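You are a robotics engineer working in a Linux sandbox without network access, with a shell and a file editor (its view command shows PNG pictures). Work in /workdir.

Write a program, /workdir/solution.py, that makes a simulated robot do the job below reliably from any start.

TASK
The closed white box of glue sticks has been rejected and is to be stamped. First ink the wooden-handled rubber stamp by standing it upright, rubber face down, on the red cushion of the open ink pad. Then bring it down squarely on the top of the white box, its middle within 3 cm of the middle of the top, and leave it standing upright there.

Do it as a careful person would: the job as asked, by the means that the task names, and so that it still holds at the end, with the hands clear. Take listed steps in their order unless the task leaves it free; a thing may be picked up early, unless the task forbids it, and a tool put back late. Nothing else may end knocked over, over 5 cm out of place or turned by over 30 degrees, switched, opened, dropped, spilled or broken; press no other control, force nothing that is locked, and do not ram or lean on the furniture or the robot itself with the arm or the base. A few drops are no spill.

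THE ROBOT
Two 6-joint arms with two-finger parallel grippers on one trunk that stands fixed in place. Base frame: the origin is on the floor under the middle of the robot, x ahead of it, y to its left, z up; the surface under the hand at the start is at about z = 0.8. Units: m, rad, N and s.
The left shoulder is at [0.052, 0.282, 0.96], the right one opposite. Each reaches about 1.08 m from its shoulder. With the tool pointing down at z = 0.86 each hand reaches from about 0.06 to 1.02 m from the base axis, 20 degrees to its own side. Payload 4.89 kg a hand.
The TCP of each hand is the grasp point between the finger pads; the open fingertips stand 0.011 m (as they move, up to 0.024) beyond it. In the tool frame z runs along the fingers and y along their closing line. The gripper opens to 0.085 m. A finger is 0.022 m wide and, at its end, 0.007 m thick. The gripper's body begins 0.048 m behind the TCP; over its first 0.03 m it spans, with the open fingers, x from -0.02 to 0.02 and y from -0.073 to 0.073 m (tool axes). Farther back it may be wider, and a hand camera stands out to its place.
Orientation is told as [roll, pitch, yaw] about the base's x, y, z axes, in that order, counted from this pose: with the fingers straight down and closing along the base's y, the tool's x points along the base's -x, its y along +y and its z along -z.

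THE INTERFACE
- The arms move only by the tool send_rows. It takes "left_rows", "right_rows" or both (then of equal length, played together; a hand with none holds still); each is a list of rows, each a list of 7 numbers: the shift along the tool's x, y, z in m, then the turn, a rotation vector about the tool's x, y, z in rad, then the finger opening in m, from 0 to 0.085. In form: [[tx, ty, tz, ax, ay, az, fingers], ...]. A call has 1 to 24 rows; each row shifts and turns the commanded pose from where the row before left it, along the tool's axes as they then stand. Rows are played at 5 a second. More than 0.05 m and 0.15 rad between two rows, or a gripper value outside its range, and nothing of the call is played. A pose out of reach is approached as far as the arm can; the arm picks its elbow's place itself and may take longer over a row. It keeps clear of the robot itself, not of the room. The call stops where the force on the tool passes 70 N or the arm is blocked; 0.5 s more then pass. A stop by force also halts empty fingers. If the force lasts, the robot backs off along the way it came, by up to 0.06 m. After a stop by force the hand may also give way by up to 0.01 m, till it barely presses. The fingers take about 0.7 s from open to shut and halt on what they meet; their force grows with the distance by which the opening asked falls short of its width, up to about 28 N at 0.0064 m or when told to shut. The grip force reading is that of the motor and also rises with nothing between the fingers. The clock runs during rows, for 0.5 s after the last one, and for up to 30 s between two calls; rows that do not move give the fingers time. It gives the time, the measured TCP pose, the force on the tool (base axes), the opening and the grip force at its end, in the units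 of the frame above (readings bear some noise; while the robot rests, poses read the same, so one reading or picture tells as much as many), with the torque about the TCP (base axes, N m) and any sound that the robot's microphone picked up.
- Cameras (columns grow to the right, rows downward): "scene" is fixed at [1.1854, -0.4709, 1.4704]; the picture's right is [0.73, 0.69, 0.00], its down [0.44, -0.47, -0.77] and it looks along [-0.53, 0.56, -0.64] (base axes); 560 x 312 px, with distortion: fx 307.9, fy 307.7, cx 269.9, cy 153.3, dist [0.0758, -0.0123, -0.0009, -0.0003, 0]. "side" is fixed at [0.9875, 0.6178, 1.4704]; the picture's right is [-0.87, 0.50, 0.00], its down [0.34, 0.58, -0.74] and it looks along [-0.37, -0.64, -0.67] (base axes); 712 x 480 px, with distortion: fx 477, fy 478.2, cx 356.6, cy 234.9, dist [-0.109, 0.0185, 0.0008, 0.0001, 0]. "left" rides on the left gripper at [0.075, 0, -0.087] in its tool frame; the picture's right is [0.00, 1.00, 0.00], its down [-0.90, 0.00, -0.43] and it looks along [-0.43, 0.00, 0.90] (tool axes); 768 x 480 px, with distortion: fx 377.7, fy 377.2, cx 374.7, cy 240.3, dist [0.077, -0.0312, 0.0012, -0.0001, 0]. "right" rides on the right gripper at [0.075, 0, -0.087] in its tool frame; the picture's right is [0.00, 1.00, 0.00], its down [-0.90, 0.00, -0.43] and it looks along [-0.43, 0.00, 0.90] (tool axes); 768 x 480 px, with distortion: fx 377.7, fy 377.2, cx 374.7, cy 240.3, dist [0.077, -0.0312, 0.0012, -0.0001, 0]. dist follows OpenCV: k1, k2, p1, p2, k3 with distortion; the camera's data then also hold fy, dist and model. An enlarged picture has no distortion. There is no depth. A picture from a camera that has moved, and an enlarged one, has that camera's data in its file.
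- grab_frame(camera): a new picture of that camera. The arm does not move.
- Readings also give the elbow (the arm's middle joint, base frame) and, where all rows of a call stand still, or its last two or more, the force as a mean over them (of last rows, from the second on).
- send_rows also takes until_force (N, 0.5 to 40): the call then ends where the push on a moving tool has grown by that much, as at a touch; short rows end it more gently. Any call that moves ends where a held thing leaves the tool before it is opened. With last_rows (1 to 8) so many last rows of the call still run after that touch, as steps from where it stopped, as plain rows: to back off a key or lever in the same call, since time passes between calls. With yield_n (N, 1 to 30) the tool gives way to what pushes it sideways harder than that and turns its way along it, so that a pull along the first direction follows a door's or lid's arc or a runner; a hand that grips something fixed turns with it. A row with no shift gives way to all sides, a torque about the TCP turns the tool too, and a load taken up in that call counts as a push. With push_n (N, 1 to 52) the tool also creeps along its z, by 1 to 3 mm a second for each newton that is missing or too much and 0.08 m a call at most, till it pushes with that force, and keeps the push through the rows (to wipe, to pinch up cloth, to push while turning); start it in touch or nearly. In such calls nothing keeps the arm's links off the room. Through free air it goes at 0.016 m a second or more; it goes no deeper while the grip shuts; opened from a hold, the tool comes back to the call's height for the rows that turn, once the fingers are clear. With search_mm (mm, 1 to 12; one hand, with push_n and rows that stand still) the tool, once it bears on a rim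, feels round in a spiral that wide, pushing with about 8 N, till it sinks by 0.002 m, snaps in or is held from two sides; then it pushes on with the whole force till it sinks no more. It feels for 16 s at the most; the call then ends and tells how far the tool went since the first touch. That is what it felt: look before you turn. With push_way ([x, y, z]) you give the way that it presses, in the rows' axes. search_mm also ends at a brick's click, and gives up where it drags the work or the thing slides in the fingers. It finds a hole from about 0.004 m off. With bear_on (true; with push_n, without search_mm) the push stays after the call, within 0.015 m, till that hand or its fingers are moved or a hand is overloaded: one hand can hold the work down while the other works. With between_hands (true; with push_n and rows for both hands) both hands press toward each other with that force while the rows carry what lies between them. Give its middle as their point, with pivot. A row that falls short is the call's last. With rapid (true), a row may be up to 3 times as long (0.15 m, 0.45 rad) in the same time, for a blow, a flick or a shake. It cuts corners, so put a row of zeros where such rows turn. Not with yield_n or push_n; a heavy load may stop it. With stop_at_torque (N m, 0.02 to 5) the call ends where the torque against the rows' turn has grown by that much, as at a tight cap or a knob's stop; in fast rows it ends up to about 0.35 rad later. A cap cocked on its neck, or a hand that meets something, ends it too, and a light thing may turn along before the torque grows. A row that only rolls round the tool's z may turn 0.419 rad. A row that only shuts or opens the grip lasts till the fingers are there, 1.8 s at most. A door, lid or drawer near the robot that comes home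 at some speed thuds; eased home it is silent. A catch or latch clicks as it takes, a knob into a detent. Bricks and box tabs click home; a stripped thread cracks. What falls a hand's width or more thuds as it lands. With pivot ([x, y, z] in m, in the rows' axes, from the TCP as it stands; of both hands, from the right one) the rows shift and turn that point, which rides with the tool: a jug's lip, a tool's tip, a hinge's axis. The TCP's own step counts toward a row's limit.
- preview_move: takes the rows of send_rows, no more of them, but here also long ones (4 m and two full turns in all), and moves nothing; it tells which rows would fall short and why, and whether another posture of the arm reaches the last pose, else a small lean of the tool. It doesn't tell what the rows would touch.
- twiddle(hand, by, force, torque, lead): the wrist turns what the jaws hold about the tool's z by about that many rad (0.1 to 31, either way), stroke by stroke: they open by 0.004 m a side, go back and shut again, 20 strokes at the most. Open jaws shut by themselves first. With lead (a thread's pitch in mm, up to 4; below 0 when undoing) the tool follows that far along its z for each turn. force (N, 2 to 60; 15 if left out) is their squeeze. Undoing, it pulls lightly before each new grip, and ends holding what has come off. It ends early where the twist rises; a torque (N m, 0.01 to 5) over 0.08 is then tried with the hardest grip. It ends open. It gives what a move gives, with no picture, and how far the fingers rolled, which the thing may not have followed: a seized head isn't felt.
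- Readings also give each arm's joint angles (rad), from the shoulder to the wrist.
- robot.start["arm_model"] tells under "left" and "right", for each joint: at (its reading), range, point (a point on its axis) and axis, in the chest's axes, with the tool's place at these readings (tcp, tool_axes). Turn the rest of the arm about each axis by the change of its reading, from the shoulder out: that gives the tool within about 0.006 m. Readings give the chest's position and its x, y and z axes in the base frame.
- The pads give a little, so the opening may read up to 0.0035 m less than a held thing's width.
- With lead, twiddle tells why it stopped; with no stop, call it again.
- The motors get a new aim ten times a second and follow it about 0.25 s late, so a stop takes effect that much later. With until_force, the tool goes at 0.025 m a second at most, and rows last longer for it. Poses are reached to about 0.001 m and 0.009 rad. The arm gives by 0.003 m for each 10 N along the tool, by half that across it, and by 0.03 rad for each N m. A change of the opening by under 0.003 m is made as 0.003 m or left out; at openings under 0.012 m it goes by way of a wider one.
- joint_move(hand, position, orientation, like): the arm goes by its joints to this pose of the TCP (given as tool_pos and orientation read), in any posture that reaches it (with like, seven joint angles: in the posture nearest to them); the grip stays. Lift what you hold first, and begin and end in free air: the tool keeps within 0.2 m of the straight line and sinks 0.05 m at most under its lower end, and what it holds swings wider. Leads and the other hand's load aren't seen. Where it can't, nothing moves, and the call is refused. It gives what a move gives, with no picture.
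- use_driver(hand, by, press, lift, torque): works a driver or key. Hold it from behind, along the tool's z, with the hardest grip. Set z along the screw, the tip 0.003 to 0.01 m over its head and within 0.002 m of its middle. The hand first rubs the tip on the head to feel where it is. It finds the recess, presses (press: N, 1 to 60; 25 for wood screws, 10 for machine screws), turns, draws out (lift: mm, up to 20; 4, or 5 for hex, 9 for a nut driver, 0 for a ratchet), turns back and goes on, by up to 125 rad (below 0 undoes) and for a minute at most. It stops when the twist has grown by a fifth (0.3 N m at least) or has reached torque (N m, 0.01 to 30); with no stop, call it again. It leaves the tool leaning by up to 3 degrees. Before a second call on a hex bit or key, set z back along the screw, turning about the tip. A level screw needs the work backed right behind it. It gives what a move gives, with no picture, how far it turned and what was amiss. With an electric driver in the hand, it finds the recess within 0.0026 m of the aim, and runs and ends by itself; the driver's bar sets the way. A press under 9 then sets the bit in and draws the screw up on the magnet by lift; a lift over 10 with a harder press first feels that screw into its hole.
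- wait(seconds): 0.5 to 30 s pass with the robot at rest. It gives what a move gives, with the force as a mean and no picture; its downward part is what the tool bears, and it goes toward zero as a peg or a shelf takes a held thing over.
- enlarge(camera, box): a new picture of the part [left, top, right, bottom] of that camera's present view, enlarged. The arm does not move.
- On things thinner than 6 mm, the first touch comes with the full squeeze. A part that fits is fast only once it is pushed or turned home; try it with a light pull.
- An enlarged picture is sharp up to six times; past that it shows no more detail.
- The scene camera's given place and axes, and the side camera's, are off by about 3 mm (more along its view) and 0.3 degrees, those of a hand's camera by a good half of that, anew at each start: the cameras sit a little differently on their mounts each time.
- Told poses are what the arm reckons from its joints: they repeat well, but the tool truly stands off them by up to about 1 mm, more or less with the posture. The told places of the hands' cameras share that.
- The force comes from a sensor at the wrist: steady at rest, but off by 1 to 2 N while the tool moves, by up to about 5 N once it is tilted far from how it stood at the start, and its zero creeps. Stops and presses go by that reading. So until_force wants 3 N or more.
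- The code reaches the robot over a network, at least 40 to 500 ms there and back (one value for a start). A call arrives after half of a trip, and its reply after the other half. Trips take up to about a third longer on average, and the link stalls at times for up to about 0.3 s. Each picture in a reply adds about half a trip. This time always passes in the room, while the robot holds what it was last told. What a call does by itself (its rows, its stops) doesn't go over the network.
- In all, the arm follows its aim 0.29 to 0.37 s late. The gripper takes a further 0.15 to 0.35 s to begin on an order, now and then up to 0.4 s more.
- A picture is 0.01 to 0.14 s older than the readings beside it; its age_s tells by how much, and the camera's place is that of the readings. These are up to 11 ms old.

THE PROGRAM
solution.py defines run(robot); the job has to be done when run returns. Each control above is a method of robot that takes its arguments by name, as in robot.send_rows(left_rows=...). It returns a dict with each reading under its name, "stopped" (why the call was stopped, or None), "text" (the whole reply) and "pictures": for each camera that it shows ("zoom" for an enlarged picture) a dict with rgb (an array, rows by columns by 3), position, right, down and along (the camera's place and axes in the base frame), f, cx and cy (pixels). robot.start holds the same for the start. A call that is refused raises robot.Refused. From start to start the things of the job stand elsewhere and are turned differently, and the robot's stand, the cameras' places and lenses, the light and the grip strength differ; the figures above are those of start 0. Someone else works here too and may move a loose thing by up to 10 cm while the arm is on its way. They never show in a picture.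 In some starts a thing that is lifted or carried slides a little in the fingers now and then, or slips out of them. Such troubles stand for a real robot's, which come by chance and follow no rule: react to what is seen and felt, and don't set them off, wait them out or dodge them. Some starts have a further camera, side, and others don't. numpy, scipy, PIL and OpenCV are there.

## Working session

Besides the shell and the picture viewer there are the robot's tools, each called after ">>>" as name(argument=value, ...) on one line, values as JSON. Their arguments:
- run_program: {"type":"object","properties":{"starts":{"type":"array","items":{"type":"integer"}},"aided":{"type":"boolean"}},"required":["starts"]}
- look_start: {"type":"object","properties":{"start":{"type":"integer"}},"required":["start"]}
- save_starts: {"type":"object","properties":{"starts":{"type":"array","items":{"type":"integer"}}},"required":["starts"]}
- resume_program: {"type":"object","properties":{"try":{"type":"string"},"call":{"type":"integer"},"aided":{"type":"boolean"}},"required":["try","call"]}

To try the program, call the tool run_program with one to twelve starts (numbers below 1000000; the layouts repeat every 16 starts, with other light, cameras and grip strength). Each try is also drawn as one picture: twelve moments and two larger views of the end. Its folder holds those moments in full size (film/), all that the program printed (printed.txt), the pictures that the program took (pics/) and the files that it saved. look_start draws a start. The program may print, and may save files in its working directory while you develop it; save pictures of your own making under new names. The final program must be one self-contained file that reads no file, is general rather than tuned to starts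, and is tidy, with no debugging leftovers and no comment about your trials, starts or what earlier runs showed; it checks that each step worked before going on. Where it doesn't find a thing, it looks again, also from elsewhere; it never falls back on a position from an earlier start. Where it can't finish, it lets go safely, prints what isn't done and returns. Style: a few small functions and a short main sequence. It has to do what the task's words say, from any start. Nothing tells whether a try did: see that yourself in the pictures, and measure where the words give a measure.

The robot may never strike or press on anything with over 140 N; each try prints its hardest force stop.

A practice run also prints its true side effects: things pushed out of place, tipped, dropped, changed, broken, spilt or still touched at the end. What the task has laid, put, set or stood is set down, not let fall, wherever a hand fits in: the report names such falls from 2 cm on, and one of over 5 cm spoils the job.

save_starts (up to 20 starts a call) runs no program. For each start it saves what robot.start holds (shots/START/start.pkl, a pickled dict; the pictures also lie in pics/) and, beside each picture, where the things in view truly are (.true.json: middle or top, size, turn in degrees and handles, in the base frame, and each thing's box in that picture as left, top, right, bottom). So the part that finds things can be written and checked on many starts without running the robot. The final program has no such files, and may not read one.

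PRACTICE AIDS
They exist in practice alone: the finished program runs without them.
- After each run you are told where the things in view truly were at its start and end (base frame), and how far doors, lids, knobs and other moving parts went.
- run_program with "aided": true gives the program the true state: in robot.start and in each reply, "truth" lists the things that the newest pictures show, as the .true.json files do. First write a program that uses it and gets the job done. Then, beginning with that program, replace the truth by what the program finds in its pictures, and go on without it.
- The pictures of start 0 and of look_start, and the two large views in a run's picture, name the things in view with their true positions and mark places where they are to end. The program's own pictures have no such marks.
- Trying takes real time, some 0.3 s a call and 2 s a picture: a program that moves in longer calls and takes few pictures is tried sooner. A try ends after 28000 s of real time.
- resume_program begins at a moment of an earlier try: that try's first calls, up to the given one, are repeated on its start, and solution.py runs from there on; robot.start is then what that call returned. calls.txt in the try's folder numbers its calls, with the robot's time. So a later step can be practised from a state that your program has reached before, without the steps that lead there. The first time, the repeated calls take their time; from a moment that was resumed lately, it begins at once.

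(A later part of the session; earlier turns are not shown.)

```bash
cd /workdir && grep -v ' pad  \| box  ' runs/011_start1701/dev.txt | sed -n '14,125p' | cut -c1-200
```

```text
  #18 t=37.5 l n=18  pos [0.6667, -0.075, 0.9096] ori [0.173, -0.29, -1.264] F [-0.9, 0.5, -0.9] w 0.0309 el 1.45 j6 -0.74 
  #19 t=39.1 l n=2  pos [0.6666, -0.075, 0.9096] ori [0.173, -0.29, -1.264] F [-0.6, 0.3, -0.6] w 0.0504 el 1.45 j6 -0.74 
  #20 t=41.2 l n=2  pos [0.6666, -0.075, 0.9096] ori [0.173, -0.29, -1.264] F [-0.8, 0.4, -0.7] w 0.0000 el 1.45 j6 -0.74 
DROPPED at [ 0.668 -0.075  0.91   0.171 -0.292 -1.26 ]
STEP put False
STEP put False
STEP put False
  #21 t=43.3 l n=2  pos [0.6667, -0.075, 0.9096] ori [0.173, -0.287, -1.263] F [-0.7, 0.7, -0.6] w 0.0596 el 1.45 j6 -0.74 
  #22 t=45.8 l n=8  pos [0.6462, -0.0577, 0.9851] ori [0.173, -0.29, -1.262] F [-0.2, 0.6, -0.5] w 0.0596 el 1.46 j6 -0.74 
  #23 t=50.9 l n=20  pos [0.6608, 0.3802, 1.2186] ori [-0.003, -0.517, -0.754] F [-0.6, -0.2, -0.2] w 0.0596 el 1.50 j6 -1.04 
   g5 stamp (0.6728 -0.1114 0.8160 yaw 8.6 tilt 90.0) m=0.77 1.1s ERR [-0.3  0.  -6. ] mm yaw 0.6 truetilt 107
PLAN pad stage 0 right hold 0.031 cost 6.90 pick [ 0.683 -0.176  0.829  0.    -0.611  1.721] put [ 0.664 -0.084  0.88  -0.     0.96   1.763] slack [0.272 0.133] room [-0.     0.049] 0.0s
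  #28 t=58.7 r n=16  pos [0.6907, -0.2217, 0.894] ori [-0.007, -0.609, 1.725] F [1.0, 0.0, -0.4] w 0.0592 el 1.63 j6 -1.89 
   g6 stamp (0.6748 -0.1130 0.8300 yaw 7.4 tilt 90.0) m=0.80 0.6s ERR [ 0.8 -1.7  8. ] mm yaw -0.6 truetilt 107
  #31 t=63.1 r n=6 {'until_force': 10} pos [0.6854, -0.1949, 0.8676] ori [0.002, -0.614, 1.719] F [-0.1, -0.6, 0.3] w 0.0592 el 1.66 j6 -1.84 
   g7 stamp (0.6747 -0.1126 0.8300 yaw 7.1 tilt 90.0) m=0.79 0.6s ERR [ 0.6 -1.3  8. ] mm yaw -0.9 truetilt 107
  #34 t=67.2 r n=6 {'until_force': 10} pos [0.683, -0.1774, 0.8427] ori [0.002, -0.614, 1.719] F [0.3, -0.1, -0.6] w 0.0592 el 1.67 j6 -1.81 
   g8 stamp (0.6742 -0.1109 0.8300 yaw 8.4 tilt 90.0) m=0.76 0.7s ERR [0.9 0.5 8. ] mm yaw 0.4 truetilt 107
  #37 t=71.2 r n=2  pos [0.6832, -0.1778, 0.8433] ori [0.002, -0.614, 1.721] F [0.3, 0.0, 2.3] w 0.0288 el 1.67 j6 -1.81 
STEP take True
  #38 t=74.1 r n=18  pos [0.6778, -0.154, 0.8891] ori [0.002, -0.225, 1.733] F [-0.3, -0.2, -1.0] w 0.0000 el 1.59 j6 -1.61 stopped in row 10 (right hand): the held thing left the tool; the commanded 
STEP put False
STEP put False
STEP put False
  #39 t=76.2 r n=2  pos [0.6778, -0.1539, 0.889] ori [0.002, -0.224, 1.733] F [-0.4, 0.1, -0.4] w 0.0592 el 1.59 j6 -1.61 
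  #40 t=78.6 r n=8  pos [0.6807, -0.171, 0.9668] ori [0.002, -0.224, 1.733] F [0.0, -0.3, -0.3] w 0.0592 el 1.50 j6 -1.64 
  #41 t=83.1 r n=17  pos [0.6608, -0.3805, 1.2202] ori [0.002, -0.52, 0.752] F [-0.4, -0.5, -1.1] w 0.0592 el 1.50 j6 -1.04 
   g9 stamp (0.6619 -0.1122 0.8160 yaw 7.2 tilt 90.0) m=0.77 1.2s ERR [-1.2  1.1 -6. ] mm yaw -1.8 truetilt 107
PLAN pad stage 0 right hold 0.031 cost 6.93 pick [ 0.67  -0.177  0.829 -0.    -0.611  1.696] put [ 0.665 -0.083  0.88   0.     0.96   1.753] slack [0.289 0.129] room [-0.     0.049] 0.0s
  #46 t=91.1 r n=16  pos [0.6757, -0.2232, 0.8941] ori [0.003, -0.613, 1.691] F [1.2, -0.9, -0.3] w 0.0592 el 1.69 j6 -1.86 
   g10 stamp (0.6626 -0.1152 0.8300 yaw 8.6 tilt 90.0) m=0.80 0.6s ERR [ 0.4 -1.8  8. ] mm yaw -0.4 truetilt 107
  #49 t=95.5 r n=6 {'until_force': 10} pos [0.6744, -0.1978, 0.8669] ori [-0.004, -0.607, 1.695] F [0.8, -0.6, -0.9] w 0.0592 el 1.71 j6 -1.81 
   g11 stamp (0.6620 -0.1147 0.8300 yaw 8.9 tilt 90.0) m=0.78 0.7s ERR [ 0.  -1.2  8. ] mm yaw -0.1 truetilt 107
  #52 t=99.7 r n=6 {'until_force': 10} pos [0.6722, -0.1787, 0.8427] ori [-0.004, -0.607, 1.704] F [0.7, -0.5, -0.6] w 0.0592 el 1.72 j6 -1.79 
   g12 stamp (0.6625 -0.1120 0.8300 yaw 8.7 tilt 90.0) m=0.75 0.6s ERR [0.4 1.4 8. ] mm yaw -0.3 truetilt 107
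  #55 t=103.4 r n=2  pos [0.6723, -0.1786, 0.8428] ori [0.004, -0.613, 1.7] F [0.9, -0.4, -0.7] w 0.0300 el 1.72 j6 -1.79 
STEP take True
  #56 t=106.8 r n=18  pos [0.6687, -0.1429, 0.9023] ori [-0.014, -0.022, 1.704] F [0.4, 0.1, -0.5] w 0.0000 el 1.56 j6 -1.49 stopped in row 13 (right hand): the held thing left the tool; the commanded
STEP put False
STEP put False
STEP put False
  #57 t=108.9 r n=2  pos [0.669, -0.1429, 0.902] ori [-0.014, -0.021, 1.703] F [0.5, 0.2, -0.4] w 0.0588 el 1.56 j6 -1.48 
  #58 t=111.4 r n=8  pos [0.6678, -0.1444, 0.9821] ori [-0.014, -0.021, 1.703] F [0.0, 0.0, -0.2] w 0.0588 el 1.46 j6 -1.49 
  #59 t=116.3 r n=19  pos [0.6603, -0.3803, 1.2199] ori [-0.004, -0.52, 0.756] F [-0.2, -0.6, -0.4] w 0.0588 el 1.50 j6 -1.04 
   g13 stamp (0.6792 -0.1042 0.8160 yaw 34.2 tilt 90.0) m=0.76 1.6s ERR [ 0.1  1.6 -6. ] mm yaw -3.8 truetilt 108
PLAN pad stage 2 left hold 0.061 cost 5.59 pick [ 0.685 -0.112  0.83   0.     0.    -0.973] put [ 0.758  0.045  0.83   0.     0.    -1.497] slack [0.098 0.127] room [0.001 0.015] 0.4s
  #64 t=126.1 l n=23  pos [0.6876, -0.1134, 0.9123] ori [0.003, -0.012, -0.972] F [-0.6, -0.2, -0.4] w 0.0853 el 0.90 j6 -0.43 
   g14 stamp (0.6784 -0.1074 0.8160 yaw 36.5 tilt 90.0) m=0.77 0.7s ERR [ 0.6 -0.7 -6. ] mm yaw -1.5 truetilt 108
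  #67 t=131.2 l n=8 {'until_force': 10} pos [0.6842, -0.1157, 0.8604] ori [0.004, 0.007, -0.973] F [-0.3, 0.1, -0.2] w 0.0853 el 0.95 j6 -0.43 
   g15 stamp (0.6606 -0.0841 0.8490 yaw -53.5 tilt 107.7) m=0.71 0.8s ERR [-18.3  24.   15.1] mm yaw 88.5 truetilt 108
STEP take False
  #70 t=134.4 l n=2  pos [0.6842, -0.1156, 0.8605] ori [0.004, 0.007, -0.973] F [-0.3, 0.1, -0.2] w 0.0853 el 0.95 j6 -0.43 
  #71 t=136.8 l n=8  pos [0.6844, -0.1156, 0.9399] ori [0.004, 0.007, -0.973] F [-0.7, -0.5, -0.6] w 0.0853 el 0.84 j6 -0.43 
  #72 t=142.5 l n=23  pos [0.6607, 0.3805, 1.2189] ori [0.0, -0.516, -0.749] F [-1.1, 0.5, -0.4] w 0.0853 el 1.50 j6 -1.03 
   g16 stamp (0.6797 -0.1026 0.8160 yaw 32.8 tilt 90.0) m=0.75 1.3s ERR [-0.1  2.6 -6. ] mm yaw -5.2 truetilt 108
PLAN pad stage 2 right hold 0.061 cost 5.63 pick [ 0.685 -0.111  0.83   0.     0.     2.143] put [0.781 0.034 0.83  0.    0.    0.573] slack [0.222 0.067] room [0.001 0.015] 0.3s
  #77 t=150.5 r n=13  pos [0.6729, -0.2458, 1.0655] ori [0.0, -0.265, 1.445] F [-0.1, 0.0, 0.1] w 0.0848 el 1.48 j6 -1.48 
  #78 t=154.0 r n=13  pos [0.6847, -0.1104, 0.911] ori [-0.002, -0.002, 2.138] F [-0.2, 0.0, -0.1] w 0.0848 el 1.44 j6 -1.87 
   g17 stamp (0.6788 -0.1058 0.8300 yaw 36.6 tilt 90.0) m=0.84 0.5s ERR [1.1 0.8 8. ] mm yaw -1.4 truetilt 108
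  #81 t=158.4 r n=6 {'until_force': 10} pos [0.6852, -0.1139, 0.8746] ori [0.0, -0.003, 2.147] F [-0.3, 0.3, 0.3] w 0.0848 el 1.48 j6 -1.89 
   g18 stamp (0.6784 -0.1043 0.8300 yaw 36.1 tilt 90.0) m=0.82 0.1s ERR [0.4 2.2 8. ] mm yaw -1.9 truetilt 108
  #84 t=162.4 r n=6 {'until_force': 10} pos [0.6844, -0.1131, 0.8437] ori [0.0, -0.003, 2.147] F [-0.5, -0.4, 0.1] w 0.0848 el 1.51 j6 -1.88 
   g19 stamp (0.6788 -0.1064 0.8300 yaw 36.9 tilt 90.0) m=0.80 0.0s ERR [1.2 0.5 8. ] mm yaw -1.1 truetilt 108
  #87 t=166.2 r n=2  pos [0.6835, -0.1125, 0.8441] ori [0.005, 0.002, 2.14] F [-0.4, -0.1, 0.2] w 0.0636 el 1.50 j6 -1.87 
STEP take True
  #88 t=171.4 r n=20  pos [0.7294, -0.0459, 0.9054] ori [0.007, -0.002, 1.396] F [-0.5, -0.5, -0.9] w 0.0624 el 1.16 j6 -1.06 
  #89 t=176.3 r n=20  pos [0.7837, 0.035, 0.8603] ori [0.007, 0.002, 0.499] F [-0.8, -0.3, 0.3] w 0.0624 el 0.77 j6 -0.10 
   g20 HELD* (0.7877 0.0375 0.8608 yaw -57.9 tilt 111.6) m=0.86 (0.65) ERR [-0.6 -0.7  8.5] mm yaw 2.1 truetilt 108 | prior ERR [ 0.4 -1.9  8.2] mm yaw 2.9 truetilt 108
  #92 t=183.1 r n=21  pos [0.7746, 0.007, 0.8471] ori [-0.105, 0.377, 1.028] F [-1.1, 0.6, 0.0] w 0.0624 el 0.32 j6 -0.55 
   g21 HELD  (0.7762 0.0108 0.8461 yaw -27.0 tilt 90.3) m=0.89 (0.88) ERR [0.5 1.  8.9] mm yaw 1.0 truetilt 86 
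  #95 t=186.0 r n=4  pos [0.7736, 0.0077, 0.8316] ori [-0.105, 0.377, 1.028] F [-0.6, 0.4, 0.1] w 0.0624 el 0.37 j6 -0.55 
   g22 HELD  (0.7754 0.0112 0.8310 yaw -27.0 tilt 90.2) m=0.88 (0.88) ERR [-0.3  1.4  8.8] mm yaw 1.0 truetilt 86 
  #98 t=189.6 r n=22 {'until_force': 4} pos [0.7739, 0.0073, 0.829] ori [-0.103, 0.377, 1.028] F [-0.9, 0.6, 1.0] w 0.0624 el 0.37 j6 -0.55 stopped in row 8 (right hand): the force on the tool changed
STEP touch True
   g23 HELD  (0.7754 0.0110 0.8284 yaw -27.2 tilt 90.4) m=0.89 (0.88) ERR [-0.4  1.3  9.1] mm yaw 0.8 truetilt 86 
  #101 t=192.6 r n=3  pos [0.7742, 0.0075, 0.8464] ori [-0.105, 0.384, 1.028] F [-0.6, 0.9, -0.9] w 0.0624 el 0.30 j6 -0.55 
   g24 HELD  (0.7757 0.0112 0.8459 yaw -27.2 tilt 90.0) m=0.89 (0.88) ERR [-0.1  1.5  8.9] mm yaw 0.8 truetilt 86 
  #104 t=195.4 r n=4  pos [0.7743, 0.0075, 0.8317] ori [-0.105, 0.384, 1.028] F [-0.9, 0.7, -0.2] w 0.0624 el 0.33 j6 -0.55 
   g25 HELD  (0.7759 0.0110 0.8313 yaw -27.2 tilt 90.0) m=0.88 (0.88) ERR [0.1 1.3 8.2] mm yaw 0.8 truetilt 86 
  #107 t=199.1 r n=23 {'until_force': 4} pos [0.7743, 0.0074, 0.829] ori [-0.103, 0.384, 1.028] F [-0.7, 0.3, 0.7] w 0.0624 el 0.34 j6 -0.55 stopped in row 8 (right hand): the force on the tool change
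STEP touch True
   g26 HELD  (0.7759 0.0112 0.8282 yaw -27.0 tilt 90.0) m=0.89 (0.88) ERR [0.2 1.5 8.2] mm yaw 1.0 truetilt 86 
  #110 t=202.2 r n=3  pos [0.7743, 0.0067, 0.8466] ori [-0.105, 0.384, 1.021] F [-1.1, 1.2, -0.6] w 0.0624 el 0.30 j6 -0.54 
   g27 HELD  (0.7757 0.0101 0.8460 yaw -27.8 tilt 90.0) m=0.89 (0.87) ERR [-0.5  0.6  9. ] mm yaw 1.2 truetilt 86 
  #113 t=205.0 r n=4  pos [0.7748, 0.0079, 0.8318] ori [-0.103, 0.386, 1.037] F [-1.3, 0.7, -0.9] w 0.0624 el 0.33 j6 -0.55 
   g28 HELD  (0.7765 0.0119 0.8310 yaw -26.7 tilt 89.9) m=0.88 (0.87) ERR [-0.  1.  9.] mm yaw 1.3 truetilt 86 
  #116 t=208.5 r n=22 {'until_force': 4} pos [0.7749, 0.0079, 0.829] ori [-0.103, 0.386, 1.037] F [-1.2, 0.7, 0.3] w 0.0624 el 0.33 j6 -0.56 stopped in row 8 (right hand): the force on the tool change
STEP touch True
   g29 HELD  (0.7764 0.0115 0.8280 yaw -26.5 tilt 89.6) m=0.89 (0.88) ERR [-0.   0.6  8.2] mm yaw 1.5 truetilt 86 
  #119 t=211.6 r n=4  pos [0.7747, 0.0072, 0.8468] ori [-0.105, 0.382, 1.021] F [-0.7, 0.8, -0.7] w 0.0624 el 0.29 j6 -0.54 
   g30 HELD  (0.7764 0.0108 0.8463 yaw -27.6 tilt 90.0) m=0.89 (0.88) ERR [0.4 1.2 9.3] mm yaw 1.4 truetilt 86 
  #122 t=214.5 r n=4  pos [0.7738, 0.0075, 0.8321] ori [-0.103, 0.382, 1.03] F [-0.5, 0.9, -0.6] w 0.0624 el 0.34 j6 -0.55 
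   g31 HELD  (0.7755 0.0116 0.8311 yaw -27.3 tilt 90.0) m=0.88 (0.87) ERR [-0.3  1.9  8.1] mm yaw 0.7 truetilt 86 
STEP put False
  #125 t=217.9 r n=16 {'until_force': 4} pos [0.7742, 0.0075, 0.8292] ori [-0.103, 0.382, 1.03] F [0.3, 0.7, 0.1] w 0.0624 el 0.35 j6 -0.55 stopped in row 7 (right hand): the force on the tool changed
STEP touch True
  #126 t=219.8 r n=2  pos [0.7742, 0.0075, 0.8292] ori [-0.103, 0.382, 1.03] F [0.0, 0.7, -0.1] w 0.0848 el 0.35 j6 -0.55 
  #127 t=221.4 r n=8  pos [0.7763, 0.0193, 0.8594] ori [-0.103, 0.372, 1.03] F [-0.5, 0.1, -0.4] w 0.0848 el 0.11 j6 -0.54 
  #128 t=226.9 r n=22  pos [0.6607, -0.3791, 1.2216] ori [-0.002, -0.513, 0.752] F [0.3, -0.4, -0.5] w 0.0848 el 1.49 j6 -1.03 
   g32 stamp (0.7765 0.0114 0.8160 yaw -27.1 tilt 90.0) m=0.85 1.2s ERR [-0.3  1.7  0. ] mm yaw -0.1 truetilt 89
PLAN pad stage 0 right hold 0.031 cost 7.53 pick [ 0.747 -0.046  0.829  0.    -0.524  1.097] put [ 0.663 -0.083  0.879  0.     1.047  1.765] slack [0.238 0.123] room [-0.002  0.039] 0.0s
  #133 t=235.2 r n=19  pos [0.7296, -0.0814, 0.898] ori [0.004, -0.53, 1.092] F [0.7, -0.9, 0.2] w 0.0588 el 1.64 j6 -0.87 
   g33 stamp (0.7774 0.0126 0.8160 yaw -25.7 tilt 90.0) m=0.90 0.0s ERR [1.5 2.5 0. ] mm yaw 1.3 truetilt 89
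  #136 t=239.6 r n=8 {'until_force': 10} pos [0.7424, -0.0595, 0.8557] ori [-0.005, -0.52, 1.098] F [0.2, -1.4, 0.4] w 0.0588 el 1.59 j6 -0.84 
   g34 stamp (0.7781 0.0139 0.8160 yaw -26.2 tilt 90.0) m=0.91 0.0s ERR [1.9 3.9 0. ] mm yaw 0.8 truetilt 89
  #139 t=243.3 r n=6 {'until_force': 10} pos [0.7492, -0.0444, 0.8289] ori [-0.005, -0.52, 1.098] F [0.5, -0.5, -0.2] w 0.0588 el 1.55 j6 -0.82 
   g35 stamp (0.7785 0.0151 0.8160 yaw -25.6 tilt 90.0) m=0.86 0.0s ERR [2.6 4.9 0. ] mm yaw 1.4 truetilt 89
  #142 t=246.3 r n=2  pos [0.7491, -0.0443, 0.8292] ori [-0.003, -0.52, 1.099] F [0.8, -0.3, -0.1] w 0.0309 el 1.55 j6 -0.82 
STEP take True
STEP put False
STEP put False
  #143 t=249.0 r n=8  pos [0.7452, 0.0327, 0.8589] ori [0.0, -0.523, 1.073] F [0.6, -0.7, -0.4] w 0.0313 el 1.44 j6 -0.69 
```

```bash
cd /workdir && for s in 1706 1711; do echo == $s; grep -v ' pad  \| box  ' runs/011_start$s/dev.txt | awk '/DROPPED/{f=1} f' | grep -v 'ori.*w 0.0[58]\(9\|5\|4\|8\).* el 1.[45]' | head -62 | cut -c1-175; done
```

```text
== 1706
DROPPED at [ 0.965 -0.011  0.957 -0.019 -0.697  0.515]
STEP put False
STEP put False
STEP put False
  #47 t=82.5 r n=2  pos [0.9643, -0.0109, 0.9561] ori [-0.019, -0.7, 0.522] F [0.3, 0.0, -1.4] w 0.0592 el 0.77 j6 -0.21 
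  #48 t=85.3 r n=8  pos [0.9188, -0.0343, 1.0174] ori [-0.019, -0.7, 0.522] F [0.2, -0.3, -1.1] w 0.0592 el 0.99 j6 -0.22 
   g12 stamp (1.0061 0.0800 0.8350 yaw -154.7 tilt 107.7) m=0.87 1.1s ERR [ 0.7 -0.1 -0.9] mm yaw -0.7 truetilt 113
PLAN box stage 2 left hold 0.061 cost 5.13 pick [ 1.01   0.082  0.844 -0.    -0.698  0.441] put [ 0.748  0.046  0.843 -0.    -0.698 -1.13 ] slack [0.007 0.257] room [0.016 0.0
  #54 t=98.9 l n=22  pos [0.9651, 0.0614, 0.9047] ori [-0.002, -0.704, 0.442] F [-1.0, 1.9, -1.9] w 0.0853 el 0.59 j6 0.66 
   g13 stamp (1.0083 0.0819 0.8350 yaw -156.1 tilt 107.7) m=0.91 0.1s ERR [ 3.2  1.  -0.9] mm yaw -2.1 truetilt 113
  #57 t=103.0 l n=7 {'until_force': 10} pos [0.9947, 0.0754, 0.867] ori [0.0, -0.695, 0.44] F [-0.4, 1.8, -1.4] w 0.0853 el 0.41 j6 0.64 
   g14 stamp (1.0063 0.0809 0.8350 yaw -157.4 tilt 107.7) m=0.95 0.1s ERR [ 1.6 -0.8 -0.9] mm yaw -3.4 truetilt 113
  #60 t=106.4 l n=5 {'until_force': 10} pos [1.0105, 0.082, 0.8448] ori [0.0, -0.695, 0.44] F [-0.6, 1.3, -1.6] w 0.0853 el 0.26 j6 0.62 
   g15 stamp (1.0018 0.0791 0.8350 yaw -154.7 tilt 107.7) m=0.92 0.1s ERR [-3.6 -1.  -0.9] mm yaw -0.7 truetilt 113
  #63 t=109.0 l n=3 {'until_force': 10} pos [1.0062, 0.0815, 0.8434] ori [0.007, -0.705, 0.442] F [-0.4, 2.0, -1.7] w 0.0853 el 0.31 j6 0.63 
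  #64 t=111.7 l n=2  pos [1.0061, 0.0814, 0.8434] ori [0.008, -0.703, 0.441] F [-0.5, 1.6, -1.7] w 0.0299 el 0.31 j6 0.63 
STEP take False
  #65 t=113.8 l n=2  pos [1.0061, 0.0814, 0.8434] ori [0.007, -0.705, 0.441] F [-0.6, 1.7, -1.6] w 0.0853 el 0.31 j6 0.63 
  #66 t=116.2 l n=8  pos [0.9592, 0.0592, 0.9047] ori [0.007, -0.705, 0.441] F [-0.5, 1.8, -2.5] w 0.0853 el 0.61 j6 0.67 
   g16 stamp (1.0057 0.0814 0.8350 yaw -156.3 tilt 107.7) m=0.87 0.0s ERR [ 0.7 -0.6 -0.9] mm yaw -0.3 truetilt 113
PLAN box stage 2 left hold 0.061 cost 5.15 pick [ 1.01   0.083  0.844  0.     0.698 -2.728] put [ 0.748  0.047  0.843 -0.     0.698  1.984] slack [0.011 0.254] room [0.016 0.0
  #72 t=129.0 l n=20  pos [0.812, 0.2222, 1.0621] ori [-0.003, 0.089, -1.739] F [-0.5, 0.7, -0.5] w 0.0853 el 0.81 j6 -1.63 
  #73 t=133.9 l n=20  pos [0.9623, 0.0631, 0.905] ori [0.0, 0.698, -2.726] F [-0.7, 1.7, -2.3] w 0.0853 el 0.64 j6 -2.51 
   g17 stamp (1.0069 0.0815 0.8350 yaw -156.3 tilt 107.7) m=0.89 0.0s ERR [ 1.9 -0.5 -0.9] mm yaw -0.3 truetilt 113
  #76 t=138.1 l n=8 {'until_force': 10} pos [0.9935, 0.075, 0.8672] ori [0.0, 0.698, -2.726] F [-0.5, 1.7, -1.7] w 0.0853 el 0.46 j6 -2.53 
   g18 stamp (1.0067 0.0812 0.8350 yaw -156.1 tilt 107.7) m=0.91 0.0s ERR [ 1.6 -0.8 -0.9] mm yaw -0.1 truetilt 113
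  #79 t=141.4 l n=5 {'until_force': 10} pos [1.0102, 0.0839, 0.8439] ori [0.0, 0.698, -2.726] F [-0.9, 1.7, -1.6] w 0.0853 el 0.32 j6 -2.54 
   g19 stamp (1.0064 0.0811 0.8350 yaw -156.3 tilt 107.7) m=0.92 0.1s ERR [ 1.4 -1.  -0.9] mm yaw -0.3 truetilt 113
  #82 t=145.1 l n=2  pos [1.0104, 0.0838, 0.8443] ori [0.0, 0.7, -2.731] F [-0.2, 1.9, 0.4] w 0.0299 el 0.33 j6 -2.55 
STEP take False
  #83 t=147.2 l n=2  pos [1.0102, 0.0838, 0.8434] ori [-0.002, 0.698, -2.731] F [-0.6, 1.7, -2.2] w 0.0853 el 0.33 j6 -2.55 
  #84 t=149.7 l n=8  pos [0.9638, 0.0632, 0.905] ori [-0.002, 0.698, -2.731] F [-0.3, 1.8, -1.8] w 0.0853 el 0.63 j6 -2.51 
  #85 t=154.8 l n=20  pos [0.8119, 0.2217, 1.0628] ori [-0.002, 0.09, -1.745] F [0.3, -0.6, -0.5] w 0.0853 el 0.81 j6 -1.63 
   g20 stamp (1.0056 0.0810 0.8350 yaw -155.7 tilt 107.7) m=0.87 0.1s ERR [ 1.4 -0.7 -0.9] mm yaw -0.7 truetilt 113
PLAN box stage 2 left hold 0.016 cost 6.78 pick [ 1.018  0.093  0.866 -0.    -0.785 -1.146] put [ 0.753  0.044  0.865 -0.    -0.785 -0.099] slack [0.013 0.27 ] room [0.037 0.0
  #91 t=167.2 l n=21  pos [0.9948, 0.1432, 0.9224] ori [0.004, -0.782, -1.149] F [-0.5, 3.0, 1.4] w 0.0439 el 0.64 j6 -1.02 
   g21 stamp (1.0063 0.0835 0.8350 yaw -156.0 tilt 107.7) m=0.88 0.0s ERR [ 2.2  1.6 -0.9] mm yaw -1.0 truetilt 113
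  #94 t=171.2 l n=7 {'until_force': 10} pos [1.0107, 0.1152, 0.8869] ori [0.0, -0.791, -1.147] F [-0.8, 3.4, 1.6] w 0.0439 el 0.49 j6 -0.98 
   g22 stamp (1.0058 0.0842 0.8350 yaw -157.4 tilt 107.7) m=0.86 0.0s ERR [ 2.   1.4 -0.9] mm yaw -2.4 truetilt 113
  #97 t=174.7 l n=6 {'until_force': 10} pos [1.0183, 0.0954, 0.8651] ori [0.002, -0.782, -1.149] F [-0.7, 3.4, 1.2] w 0.0439 el 0.36 j6 -0.96 
   g23 stamp (1.0054 0.0848 0.8350 yaw -159.5 tilt 107.7) m=0.84 0.0s ERR [ 2.2  0.8 -0.9] mm yaw -4.5 truetilt 113
  #100 t=177.6 l n=2  pos [1.0184, 0.0954, 0.868] ori [0.002, -0.785, -1.15] F [-2.5, 3.6, 5.2] w 0.0177 el 0.37 j6 -0.96 
STEP take True
  #101 t=181.6 l n=14  pos [0.8974, 0.072, 0.9109] ori [0.002, -0.775, -0.645] F [-0.1, 3.6, -0.6] w 0.0173 el 1.27 j6 -0.36 
  #102 t=184.8 l n=14  pos [0.7531, 0.0433, 0.898] ori [0.002, -0.785, -0.033] F [-0.7, 2.9, -1.5] w 0.0000 el 1.65 j6 0.27 stopped in row 13 (left hand): the held thing left 
STEP put False
  #103 t=186.9 l n=2  pos [0.7529, 0.0433, 0.898] ori [0.002, -0.785, -0.033] F [-0.9, 2.8, -1.4] w 0.0439 el 1.65 j6 0.27 
  #104 t=189.4 l n=8  pos [0.6959, 0.0448, 0.954] ori [0.002, -0.785, -0.033] F [0.1, 2.5, -1.9] w 0.0439 el 1.78 j6 0.30 
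  #105 t=194.3 l n=18  pos [0.6603, 0.38, 1.2199] ori [0.0, -0.518, -0.751] F [0.1, 2.5, -0.2] w 0.0439 el 1.50 j6 -1.04 
   g24 stamp (0.9246 0.1217 0.8160 yaw -122.9 tilt 90.0) m=0.87 1.2s ERR [ 0.9 -0.1  0. ] mm yaw 0.1 truetilt 89
PLAN box stage 0 left hold 0.031 cost 5.24 pick [0.87  0.157 0.829 0.    0.524 2.567] put [ 0.965 -0.129  0.925  0.    -1.047 -0.705] slack [0.182 0.028] room [0.014 0.051] 0.
  #110 t=202.4 l n=19  pos [0.7189, 0.3131, 1.1138] ori [0.002, -0.173, 0.356] F [0.6, 1.1, -0.4] w 0.0592 el 1.34 j6 0.33 
  #111 t=207.1 l n=19  pos [0.7777, 0.2459, 1.0068] ori [-0.003, 0.175, 1.458] F [-0.1, 0.5, 0.9] w 0.0592 el 1.16 j6 1.45 
   g25 stamp (0.9223 0.1212 0.8160 yaw -122.6 tilt 90.0) m=0.94 0.0s ERR [-1.6 -0.7  0. ] mm yaw 0.4 truetilt 89
   g26 stamp (0.9222 0.1212 0.8160 yaw -122.4 tilt 90.0) m=0.93 0.0s ERR [-1.7 -0.8  0. ] mm yaw 0.6 truetilt 89
  #118 t=219.3 l n=5 {'until_force': 10} pos [0.8673, 0.1554, 0.8289] ori [0.002, 0.524, 2.573] F [-0.4, 2.5, 0.5] w 0.0592 el 1.37 j6 2.72 
   g27 stamp (0.9218 0.1209 0.8160 yaw -122.8 tilt 90.0) m=0.93 0.0s ERR [-2.  -0.9  0. ] mm yaw 0.2 truetilt 89
  #121 t=222.2 l n=2  pos [0.8672, 0.1555, 0.8291] ori [0.002, 0.524, 2.569] F [-0.4, 2.8, 0.6] w 0.0309 el 1.37 j6 2.72 
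STEP take True
  #122 t=227.3 l n=20  pos [0.8857, 0.102, 0.8819] ori [-0.003, 0.223, 1.953] F [0.3, 1.5, -0.2] w 0.0309 el 0.80 j6 2.13 
  #123 t=232.2 l n=20  pos [0.8624, 0.0572, 0.9075] ori [-0.005, -0.1, 1.276] F [0.5, 0.6, -0.9] w 0.0309 el 0.46 j6 1.57 
  #124 t=237.1 l n=20  pos [0.8895, -0.0, 0.9339] ori [-0.002, -0.433, 0.594] F [-0.2, 1.3, -1.9] w 0.0309 el 0.46 j6 0.96 
== 1711
DROPPED at [ 0.903 -0.167  0.957  0.314 -0.731  0.247]
STEP put False
STEP put False
STEP put False
  #48 t=79.9 r n=2  pos [0.9023, -0.1679, 0.9569] ori [0.314, -0.731, 0.249] F [-0.7, -1.9, -2.2] w 0.0588 el 1.33 j6 -0.20 
   g12 stamp (0.8801 -0.0217 0.8350 yaw -119.8 tilt 107.7) m=0.84 1.2s ERR [ 1.6 -4.5 -3.9] mm yaw 0.2 truetilt 99
PLAN box stage 2 right hold 0.061 cost 1.95 pick [ 0.884 -0.015  0.846  0.    -0.175  1.05 ] put [ 0.747 -0.002  0.845  0.    -0.175  1.05 ] slack [0.034 0.15 ] room [0.017 0.
  #55 t=94.1 r n=21  pos [0.8773, -0.0279, 0.9237] ori [0.0, -0.173, 1.053] F [-0.4, -0.7, -0.6] w 0.0848 el 0.55 j6 -0.78 
   g13 stamp (0.8812 -0.0176 0.8350 yaw -120.5 tilt 107.7) m=0.84 0.0s ERR [ 3.  -0.5 -3.9] mm yaw -0.5 truetilt 99
  #58 t=97.9 r n=8 {'until_force': 10} pos [0.8832, -0.0148, 0.8761] ori [0.0, -0.173, 1.053] F [-0.3, -0.8, -0.2] w 0.0848 el 0.55 j6 -0.77 
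   g14 stamp (0.8812 -0.0177 0.8350 yaw -120.8 tilt 107.7) m=0.85 0.0s ERR [ 3.2 -0.8 -3.9] mm yaw -0.8 truetilt 99
  #61 t=100.9 r n=6 {'until_force': 10} pos [0.8857, -0.011, 0.8456] ori [0.0, -0.173, 1.042] F [-0.3, -0.9, 0.0] w 0.0848 el 0.56 j6 -0.75 
   g15 stamp (0.8812 -0.0178 0.8350 yaw -120.4 tilt 107.7) m=0.89 0.1s ERR [ 3.  -0.8 -3.9] mm yaw -0.4 truetilt 99
  #64 t=103.7 r n=2  pos [0.8858, -0.0111, 0.8456] ori [0.0, -0.173, 1.044] F [-0.2, -0.8, -0.1] w 0.0304 el 0.56 j6 -0.75 
STEP take False
  #65 t=105.7 r n=2  pos [0.8857, -0.011, 0.8455] ori [0.0, -0.173, 1.044] F [-0.4, -0.8, -0.2] w 0.0852 el 0.56 j6 -0.75 
  #66 t=108.0 r n=8  pos [0.8784, -0.0226, 0.9241] ori [-0.002, -0.174, 1.044] F [0.0, -0.5, -0.5] w 0.0852 el 0.53 j6 -0.76 
   g16 stamp (0.8833 -0.0224 0.8350 yaw -116.2 tilt 107.7) m=0.84 0.1s ERR [ 0.7 -3.1 -3.9] mm yaw 1.8 truetilt 98
PLAN box stage 2 right hold 0.061 cost 2.16 pick [ 0.887 -0.016  0.846  0.     0.262 -2.029] put [0.758 0.006 0.845 0.    0.262 1.637] slack [0.047 0.067] room [0.017 0.03 ] 0
  #72 t=120.2 r n=22  pos [0.7684, -0.208, 1.0713] ori [-0.004, -0.131, -0.637] F [-0.2, -1.1, 0.1] w 0.0852 el 1.09 j6 0.77 
  #73 t=125.4 r n=22  pos [0.8778, -0.0351, 0.9229] ori [0.002, 0.26, -2.028] F [0.0, -1.1, -0.6] w 0.0852 el 0.69 j6 2.28 
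   g17 stamp (0.8793 -0.0154 0.8350 yaw -118.5 tilt 107.7) m=0.82 0.0s ERR [-2.   3.2 -3.9] mm yaw -0.5 truetilt 98
  #76 t=129.2 r n=8 {'until_force': 10} pos [0.8797, -0.0154, 0.8747] ori [0.002, 0.26, -2.028] F [-0.3, -0.8, -0.5] w 0.0852 el 0.70 j6 2.30 
   g18 stamp (0.8793 -0.0153 0.8350 yaw -119.1 tilt 107.7) m=0.82 0.0s ERR [-1.6  3.2 -3.9] mm yaw -1.1 truetilt 98
  #79 t=132.1 r n=5 {'until_force': 10} pos [0.8824, -0.0085, 0.8454] ori [-0.004, 0.265, -2.035] F [-0.3, -1.1, -0.6] w 0.0852 el 0.70 j6 2.32 
   g19 stamp (0.8798 -0.0144 0.8350 yaw -119.1 tilt 107.7) m=0.86 0.0s ERR [-1.2  4.  -3.9] mm yaw -1.1 truetilt 98
  #82 t=135.1 r n=2  pos [0.8825, -0.0085, 0.8455] ori [-0.003, 0.267, -2.035] F [-0.3, -1.3, -0.2] w 0.0308 el 0.70 j6 2.32 
STEP take False
  #83 t=137.1 r n=2  pos [0.8825, -0.0085, 0.8455] ori [-0.003, 0.267, -2.035] F [-0.3, -1.1, -0.5] w 0.0848 el 0.70 j6 2.32 
  #84 t=139.4 r n=8  pos [0.8741, -0.0281, 0.9228] ori [-0.004, 0.267, -2.037] F [-0.2, -0.6, -1.0] w 0.0848 el 0.71 j6 2.30 
  #85 t=144.9 r n=22  pos [0.7674, -0.2035, 1.072] ori [-0.002, -0.126, -0.641] F [-0.3, -0.9, -0.4] w 0.0848 el 1.08 j6 0.78 
   g20 stamp (0.8798 -0.0197 0.8350 yaw -120.8 tilt 107.7) m=0.84 0.1s ERR [ 1.8 -3.8 -3.9] mm yaw -0.8 truetilt 99
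PLAN box stage 2 left hold 0.016 cost 3.41 pick [ 0.886 -0.004  0.868  0.    -0.262 -0.537] put [ 0.75  -0.033  0.867  0.    -0.262 -0.537] slack [0.049 0.153] room [0.039 0.0
  #91 t=156.7 l n=21  pos [0.8686, 0.006, 0.9451] ori [0.003, -0.262, -0.537] F [0.1, 0.4, 0.7] w 0.0444 el 0.73 j6 -0.22 
   g21 stamp (0.8785 -0.0165 0.8350 yaw -123.4 tilt 107.7) m=0.90 0.0s ERR [ 2.  -1.5 -3.9] mm yaw -3.4 truetilt 99
  #94 t=160.5 l n=7 {'until_force': 10} pos [0.8791, 0.0024, 0.8968] ori [0.003, -0.262, -0.537] F [0.2, 0.4, 0.9] w 0.0444 el 0.73 j6 -0.22 
   g22 stamp (0.8786 -0.0164 0.8350 yaw -123.6 tilt 107.7) m=0.88 0.0s ERR [ 2.2 -1.4 -3.9] mm yaw -3.6 truetilt 99
  #97 t=163.4 l n=6 {'until_force': 10} pos [0.8851, -0.002, 0.8676] ori [-0.005, -0.262, -0.536] F [0.3, 0.4, 0.7] w 0.0444 el 0.71 j6 -0.22 
   g23 stamp (0.8775 -0.0165 0.8350 yaw -126.1 tilt 107.7) m=0.85 0.0s ERR [ 2.4 -2.4 -3.9] mm yaw -6.1 truetilt 99
  #100 t=165.8 l n=2  pos [0.8851, -0.002, 0.8678] ori [-0.007, -0.262, -0.536] F [0.1, 0.3, 1.0] w 0.0168 el 0.71 j6 -0.22 
STEP take True
  #101 t=169.5 l n=13  pos [0.7496, -0.0333, 0.896] ori [-0.004, -0.26, -0.445] F [0.8, 0.6, -0.2] w 0.0168 el 1.22 j6 -0.03 
   g24 HELD* (0.7469 -0.0411 0.8610 yaw -100.7 tilt 95.1) m=0.91 (0.53) ERR [ 1.2 -0.8 -2.5] mm yaw -31.7 truetilt 90 | prior ERR [ -1.6 -10.3  -8.6] mm yaw -52.2 truetilt 90
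  #104 t=173.1 l n=11  pos [0.7506, -0.0359, 0.8824] ori [-0.225, -0.218, -0.442] F [0.6, 0.1, -0.2] w 0.0168 el 1.20 j6 -0.09 
   g25 HELD  (0.7436 -0.0497 0.8483 yaw -120.5 tilt 107.5) m=0.90 (0.89) ERR [ 1.5 -1.7 -3.4] mm yaw 9.5 truetilt 102 
  #107 t=177.5 l n=22 {'until_force': 4} pos [0.7507, -0.0362, 0.8685] ori [-0.225, -0.218, -0.442] F [0.4, 0.3, 1.0] w 0.0168 el 1.21 j6 -0.09 stopped in row 15 (left hand): 
STEP touch True
   g26 HELD  (0.7436 -0.0499 0.8343 yaw -120.3 tilt 107.3) m=0.90 (0.89) ERR [ 1.6 -1.9 -3.3] mm yaw 9.7 truetilt 102 
STEP put True
  #110 t=180.0 l n=2  pos [0.7507, -0.0362, 0.8685] ori [-0.225, -0.218, -0.442] F [0.4, 0.1, 0.5] w 0.0440 el 1.21 j6 -0.09 
  #111 t=182.3 l n=8  pos [0.7434, -0.012, 0.9442] ori [-0.225, -0.218, -0.442] F [0.3, 0.2, 0.0] w 0.0440 el 1.21 j6 -0.12 
  #112 t=187.5 l n=20  pos [0.6604, 0.3817, 1.2182] ori [-0.007, -0.52, -0.745] F [1.0, -0.1, 0.1] w 0.0440 el 1.50 j6 -1.04 
   g27 stamp (0.7445 -0.0510 0.8343 yaw -113.3 tilt 107.7) m=0.85 0.1s ERR [-0.8 -0.9  0.5] mm yaw 4.7 truetilt 108
PLAN box stage 0 left hold 0.031 cost 4.66 pick [0.77  0.008 0.827 0.    0.873 1.163] put [ 0.878 -0.197  0.923  0.    -1.007 -0.281] slack [0.101 0.046] room [0.013 0.049] 0.
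  #117 t=194.2 l n=21  pos [0.7277, 0.2227, 1.0488] ori [-0.007, 0.168, 0.208] F [-0.1, 0.5, 0.0] w 0.0588 el 1.04 j6 0.28 
  #118 t=199.1 l n=21  pos [0.795, 0.0639, 0.8793] ori [-0.01, 0.868, 1.15] F [1.1, 0.2, 0.2] w 0.0588 el 0.91 j6 1.06 
   g28 stamp (0.7445 -0.0481 0.8343 yaw -118.2 tilt 107.7) m=0.89 0.1s ERR [2.1 0.6 0.5] mm yaw -0.2 truetilt 108
  #121 t=202.8 l n=7 {'until_force': 10} pos [0.7834, 0.0294, 0.8466] ori [0.005, 0.874, 1.171] F [1.1, 0.5, -0.3] w 0.0588 el 0.96 j6 1.13 
   g29 stamp (0.7445 -0.0482 0.8343 yaw -118.1 tilt 107.7) m=0.89 0.0s ERR [2.  0.6 0.5] mm yaw -0.1 truetilt 108
  #124 t=205.7 l n=5 {'until_force': 10} pos [0.7745, 0.009, 0.8271] ori [-0.004, 0.874, 1.155] F [1.2, 0.2, -0.4] w 0.0588 el 0.98 j6 1.15 
   g30 stamp (0.7445 -0.0484 0.8343 yaw -118.0 tilt 107.7) m=0.88 0.0s ERR [1.9 0.5 0.5] mm yaw 0.0 truetilt 108
  #127 t=208.1 l n=2  pos [0.7746, 0.0092, 0.8273] ori [-0.005, 0.874, 1.155] F [1.2, 0.5, -0.2] w 0.0312 el 0.98 j6 1.15 
```

```bash
cd /workdir && for s in 1708; do echo == $s; cat runs/011_start$s/dev.txt | awk '/PLAN box/{f=1} f' | cut -c1-215; done
```

```text
== 1708
PLAN box stage 0 left hold 0.031 cost 4.95 pick [ 1.079  0.184  0.87   0.    -0.873  0.   ] put [ 0.949 -0.138  0.916  0.    -0.873 -0.583] slack [0.026 0.027] room [0.02  0.042] 0.0s
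  #34 t=54.8 l n=21  pos [1.0171, 0.1816, 0.9208] ori [-0.004, -0.871, -0.003] F [1.9, -0.9, 0.3] w 0.0592 el 0.92 j6 0.08 
   g9 stamp (1.0817 0.1841 0.8140 yaw 109.1 tilt 0.0) m=0.90 0.0s ERR [ 2.7 -0.9  0. ] mm yaw 0.1 truetilt 0
   g9 pad   (1.0875 0.1808 0.8140 yaw 106.7 tilt 0.0) m=0.65 0.2s ERR [-3.5 -0.2  0. ] mm yaw -0.3 truetilt None
   g9 box   (0.9629 -0.1464 0.8600 yaw 94.1 tilt 0.0) m=0.96 0.0s ERR [4.9 0.6 0. ] mm yaw 0.1 truetilt 0
  #37 t=58.7 l n=8 {'until_force': 10} pos [1.0589, 0.1841, 0.8892] ori [-0.003, -0.869, 0.005] F [1.8, -1.2, 0.3] w 0.0592 el 0.67 j6 0.08 
   g10 stamp (1.0822 0.1840 0.8140 yaw 111.2 tilt 0.0) m=0.85 0.0s ERR [ 3.2 -1.   0. ] mm yaw 2.2 truetilt 0
   g10 pad   (1.1124 0.1657 0.8140 yaw 16.4 tilt 0.0) m=0.51 0.2s ERR [ 21.4 -15.3   0. ] mm yaw 89.4 truetilt None
   g10 box   (0.9614 -0.1473 0.8600 yaw 93.6 tilt 0.0) m=0.96 0.0s ERR [ 3.4 -0.3  0. ] mm yaw -0.4 truetilt 0
STEP take False
  #40 t=60.7 l n=2  pos [1.0588, 0.184, 0.8892] ori [-0.003, -0.869, 0.005] F [1.9, -1.0, 0.4] w 0.0592 el 0.67 j6 0.08 
  #41 t=63.0 l n=8  pos [0.9974, 0.1833, 0.9412] ori [-0.003, -0.871, 0.005] F [2.3, -0.9, 0.3] w 0.0592 el 1.01 j6 0.09 
  #42 t=68.0 l n=20  pos [0.6602, 0.3804, 1.2198] ori [0.0, -0.522, -0.749] F [1.6, -0.2, 0.5] w 0.0592 el 1.50 j6 -1.03 
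   g11 stamp (1.0804 0.1829 0.8140 yaw 113.5 tilt 0.0) m=0.83 0.0s ERR [ 1.4 -2.1  0. ] mm yaw 4.5 truetilt 0
   g11 pad   (1.0888 0.1781 0.8140 yaw 105.7 tilt 0.0) m=0.64 0.3s ERR [-2.2 -2.9  0. ] mm yaw -1.3 truetilt None
   g11 box   (0.9601 -0.1483 0.8600 yaw 93.4 tilt 0.0) m=0.93 0.0s ERR [ 2.1 -1.3  0. ] mm yaw -0.6 truetilt 0
PLAN box stage 0 left hold 0.031 cost 7.02 pick [ 1.08   0.183  0.87  -0.    -0.785 -0.524] put [ 0.95  -0.139  0.916  0.    -0.785 -0.612] slack [0.017 0.017] room [0.01  0.042] 0.0s
  #47 t=74.3 l n=20  pos [1.0308, 0.2113, 0.9254] ori [-0.003, -0.786, -0.525] F [1.9, -0.7, 0.8] w 0.0592 el 0.82 j6 -0.40 
   g12 stamp (1.0811 0.1823 0.8140 yaw 111.3 tilt 0.0) m=0.91 0.0s ERR [ 2.1 -2.7  0. ] mm yaw 2.3 truetilt 0
   g12 pad   (1.0867 0.1819 0.8140 yaw 107.1 tilt 0.0) m=0.69 0.2s ERR [-4.3  0.9  0. ] mm yaw 0.1 truetilt None
   g12 box   (0.9608 -0.1478 0.8600 yaw 94.4 tilt 0.0) m=0.95 0.0s ERR [ 2.8 -0.8  0. ] mm yaw 0.4 truetilt 0
  #50 t=78.5 l n=8 {'until_force': 10} pos [1.0629, 0.1931, 0.8917] ori [0.007, -0.78, -0.525] F [1.6, -0.8, 0.8] w 0.0592 el 0.59 j6 -0.38 
   g13 stamp (1.0813 0.1822 0.8140 yaw 110.8 tilt 0.0) m=0.91 0.0s ERR [ 2.3 -2.8  0. ] mm yaw 1.8 truetilt 0
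   g13 pad   (1.0864 0.1815 0.8140 yaw 106.6 tilt 0.0) m=0.73 0.3s ERR [-4.6  0.5  0. ] mm yaw -0.4 truetilt None
   g13 box   (0.9652 -0.1469 0.8600 yaw 94.0 tilt 0.0) m=0.96 0.0s ERR [7.2 0.1 0. ] mm yaw -0.0 truetilt 0
  #53 t=81.6 l n=6 {'until_force': 10} pos [1.0811, 0.182, 0.8697] ori [-0.001, -0.789, -0.529] F [2.1, -0.8, 1.0] w 0.0592 el 0.40 j6 -0.37 
   g14 stamp (1.0830 0.1813 0.8140 yaw 108.8 tilt 0.0) m=0.87 0.0s ERR [ 4.  -3.7  0. ] mm yaw -0.2 truetilt 0
   g14 pad   (1.0863 0.1815 0.8140 yaw 106.6 tilt 0.0) m=0.76 0.2s ERR [-4.7  0.5  0. ] mm yaw -0.4 truetilt None
   g14 box   (0.9642 -0.1465 0.8600 yaw 92.5 tilt 0.0) m=0.96 0.0s ERR [6.2 0.5 0. ] mm yaw -1.5 truetilt 0
  #56 t=83.7 l n=3 {'until_force': 10} pos [1.0832, 0.1816, 0.8702] ori [-0.002, -0.789, -0.519] F [2.1, -1.2, 0.6] w 0.0592 el 0.38 j6 -0.36 
  #57 t=85.6 l n=2  pos [1.0832, 0.1817, 0.8704] ori [-0.002, -0.791, -0.519] F [1.9, -1.1, 0.7] w 0.0308 el 0.38 j6 -0.36 
STEP take True
  #58 t=88.6 l n=13  pos [1.0692, 0.1519, 0.9395] ori [-0.313, -0.843, -0.52] F [1.6, -0.7, 0.9] w 0.0000 el 0.02 j6 -0.45 stopped in row 10 (left hand): the held thing left the tool; the commanded pose is now the m
  #59 t=90.3 l n=2  pos [1.0691, 0.1518, 0.9396] ori [-0.313, -0.843, -0.52] F [1.8, -0.6, 1.0] w 0.0496 el 0.02 j6 -0.45 
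  #60 t=92.3 l n=2  pos [1.0691, 0.1518, 0.9395] ori [-0.313, -0.843, -0.52] F [1.9, -0.8, 0.9] w 0.0000 el 0.02 j6 -0.45 
DROPPED at [ 1.066  0.14   0.956 -0.448 -0.871 -0.52 ]
STEP put False
STEP put False
STEP put False
  #61 t=94.2 l n=2  pos [1.0691, 0.1518, 0.9395] ori [-0.313, -0.843, -0.52] F [1.8, -0.5, 0.9] w 0.0588 el 0.02 j6 -0.45 
  #62 t=96.5 l n=8  pos [1.0323, 0.2012, 0.9903] ori [-0.313, -0.843, -0.52] F [2.4, -1.1, 0.5] w 0.0588 el 0.61 j6 -0.52 
  #63 t=101.3 l n=19  pos [0.6597, 0.38, 1.2191] ori [0.002, -0.522, -0.745] F [1.5, -0.7, 0.3] w 0.0588 el 1.51 j6 -1.03 
   g15 stamp (1.0190 0.1997 0.8160 yaw 142.6 tilt 90.0) m=0.75 1.2s ERR [ 3.7 -1.4 -3. ] mm yaw 5.6 truetilt 101
   g15 pad   (1.0908 0.1775 0.8140 yaw 104.7 tilt 0.0) m=0.84 0.0s ERR [-0.2 -3.5  0. ] mm yaw -2.3 truetilt None
   g15 box   (0.9601 -0.1483 0.8600 yaw 93.3 tilt 0.0) m=0.93 0.0s ERR [ 2.1 -1.3  0. ] mm yaw -0.7 truetilt 0
PLAN box stage 2 left hold 0.016 cost 10.93 pick [ 1.04   0.196  0.829  0.    -0.611 -0.653] put [ 0.805 -0.047  0.829  0.    -0.611 -0.129] slack [0.034 0.157] room [-0.004  0.014] 0.1s
  #68 t=108.7 l n=20  pos [1.0018, 0.2227, 0.8938] ori [0.0, -0.604, -0.662] F [1.3, -0.4, 0.7] w 0.0440 el 0.83 j6 -0.59 
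   g16 stamp (1.0214 0.1992 0.8160 yaw 144.8 tilt 90.0) m=0.82 0.0s ERR [ 4.9 -0.9 -3. ] mm yaw 7.8 truetilt 101
   g16 pad   (1.0897 0.1821 0.8140 yaw 106.2 tilt 0.0) m=0.91 0.0s ERR [-1.3  1.1  0. ] mm yaw -0.8 truetilt None
   g16 box   (0.9599 -0.1474 0.8600 yaw 96.0 tilt 0.0) m=0.96 0.0s ERR [ 1.9 -0.4  0. ] mm yaw 2.0 truetilt 0
  #71 t=112.4 l n=8 {'until_force': 10} pos [1.0288, 0.2078, 0.8528] ori [0.004, -0.611, -0.656] F [1.4, -0.9, 0.5] w 0.0440 el 0.67 j6 -0.57 
   g17 stamp (1.0255 0.1970 0.8160 yaw 148.4 tilt 90.0) m=0.83 0.0s ERR [ 7.  -1.8 -3. ] mm yaw 11.4 truetilt 101
   g17 pad   (1.0889 0.1789 0.8140 yaw 105.8 tilt 0.0) m=0.91 0.0s ERR [-2.1 -2.1  0. ] mm yaw -1.2 truetilt None
   g17 box   (0.9606 -0.1483 0.8600 yaw 96.2 tilt 0.0) m=0.95 0.0s ERR [ 2.6 -1.3  0. ] mm yaw 2.2 truetilt 0
  #74 t=115.3 l n=6 {'until_force': 10} pos [1.0455, 0.1968, 0.8375] ori [0.005, -0.618, -0.656] F [1.7, -0.7, 0.6] w 0.0440 el 0.54 j6 -0.55 stopped in row 6 (left hand): the force on the tool changed by as much as
STEP take False
  #75 t=116.4 l n=2  pos [1.0454, 0.1972, 0.8375] ori [0.004, -0.618, -0.654] F [1.9, -0.8, 0.9] w 0.0440 el 0.54 j6 -0.55 
  #76 t=118.8 l n=8  pos [1.0088, 0.2255, 0.9019] ori [0.004, -0.618, -0.654] F [1.8, -0.9, 0.4] w 0.0440 el 0.81 j6 -0.58 
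  #77 t=123.8 l n=20  pos [0.6602, 0.3801, 1.2202] ori [0.005, -0.522, -0.751] F [1.6, -1.0, 0.3] w 0.0440 el 1.51 j6 -1.03 
   g18 stamp (1.0240 0.1947 0.8160 yaw 146.0 tilt 90.0) m=0.77 1.6s ERR [ 2.8 -2.  -3. ] mm yaw 5.0 truetilt 101
   g18 pad   (1.0948 0.1744 0.8140 yaw 103.8 tilt 0.0) m=0.84 0.0s ERR [-2.2 -2.6  0. ] mm yaw -2.2 truetilt None
   g18 box   (0.9601 -0.1483 0.8600 yaw 93.3 tilt 0.0) m=0.93 0.0s ERR [ 2.1 -1.3  0. ] mm yaw -0.7 truetilt 0
Not done: stamping the box (no hand can bring the stamp to the box).
```

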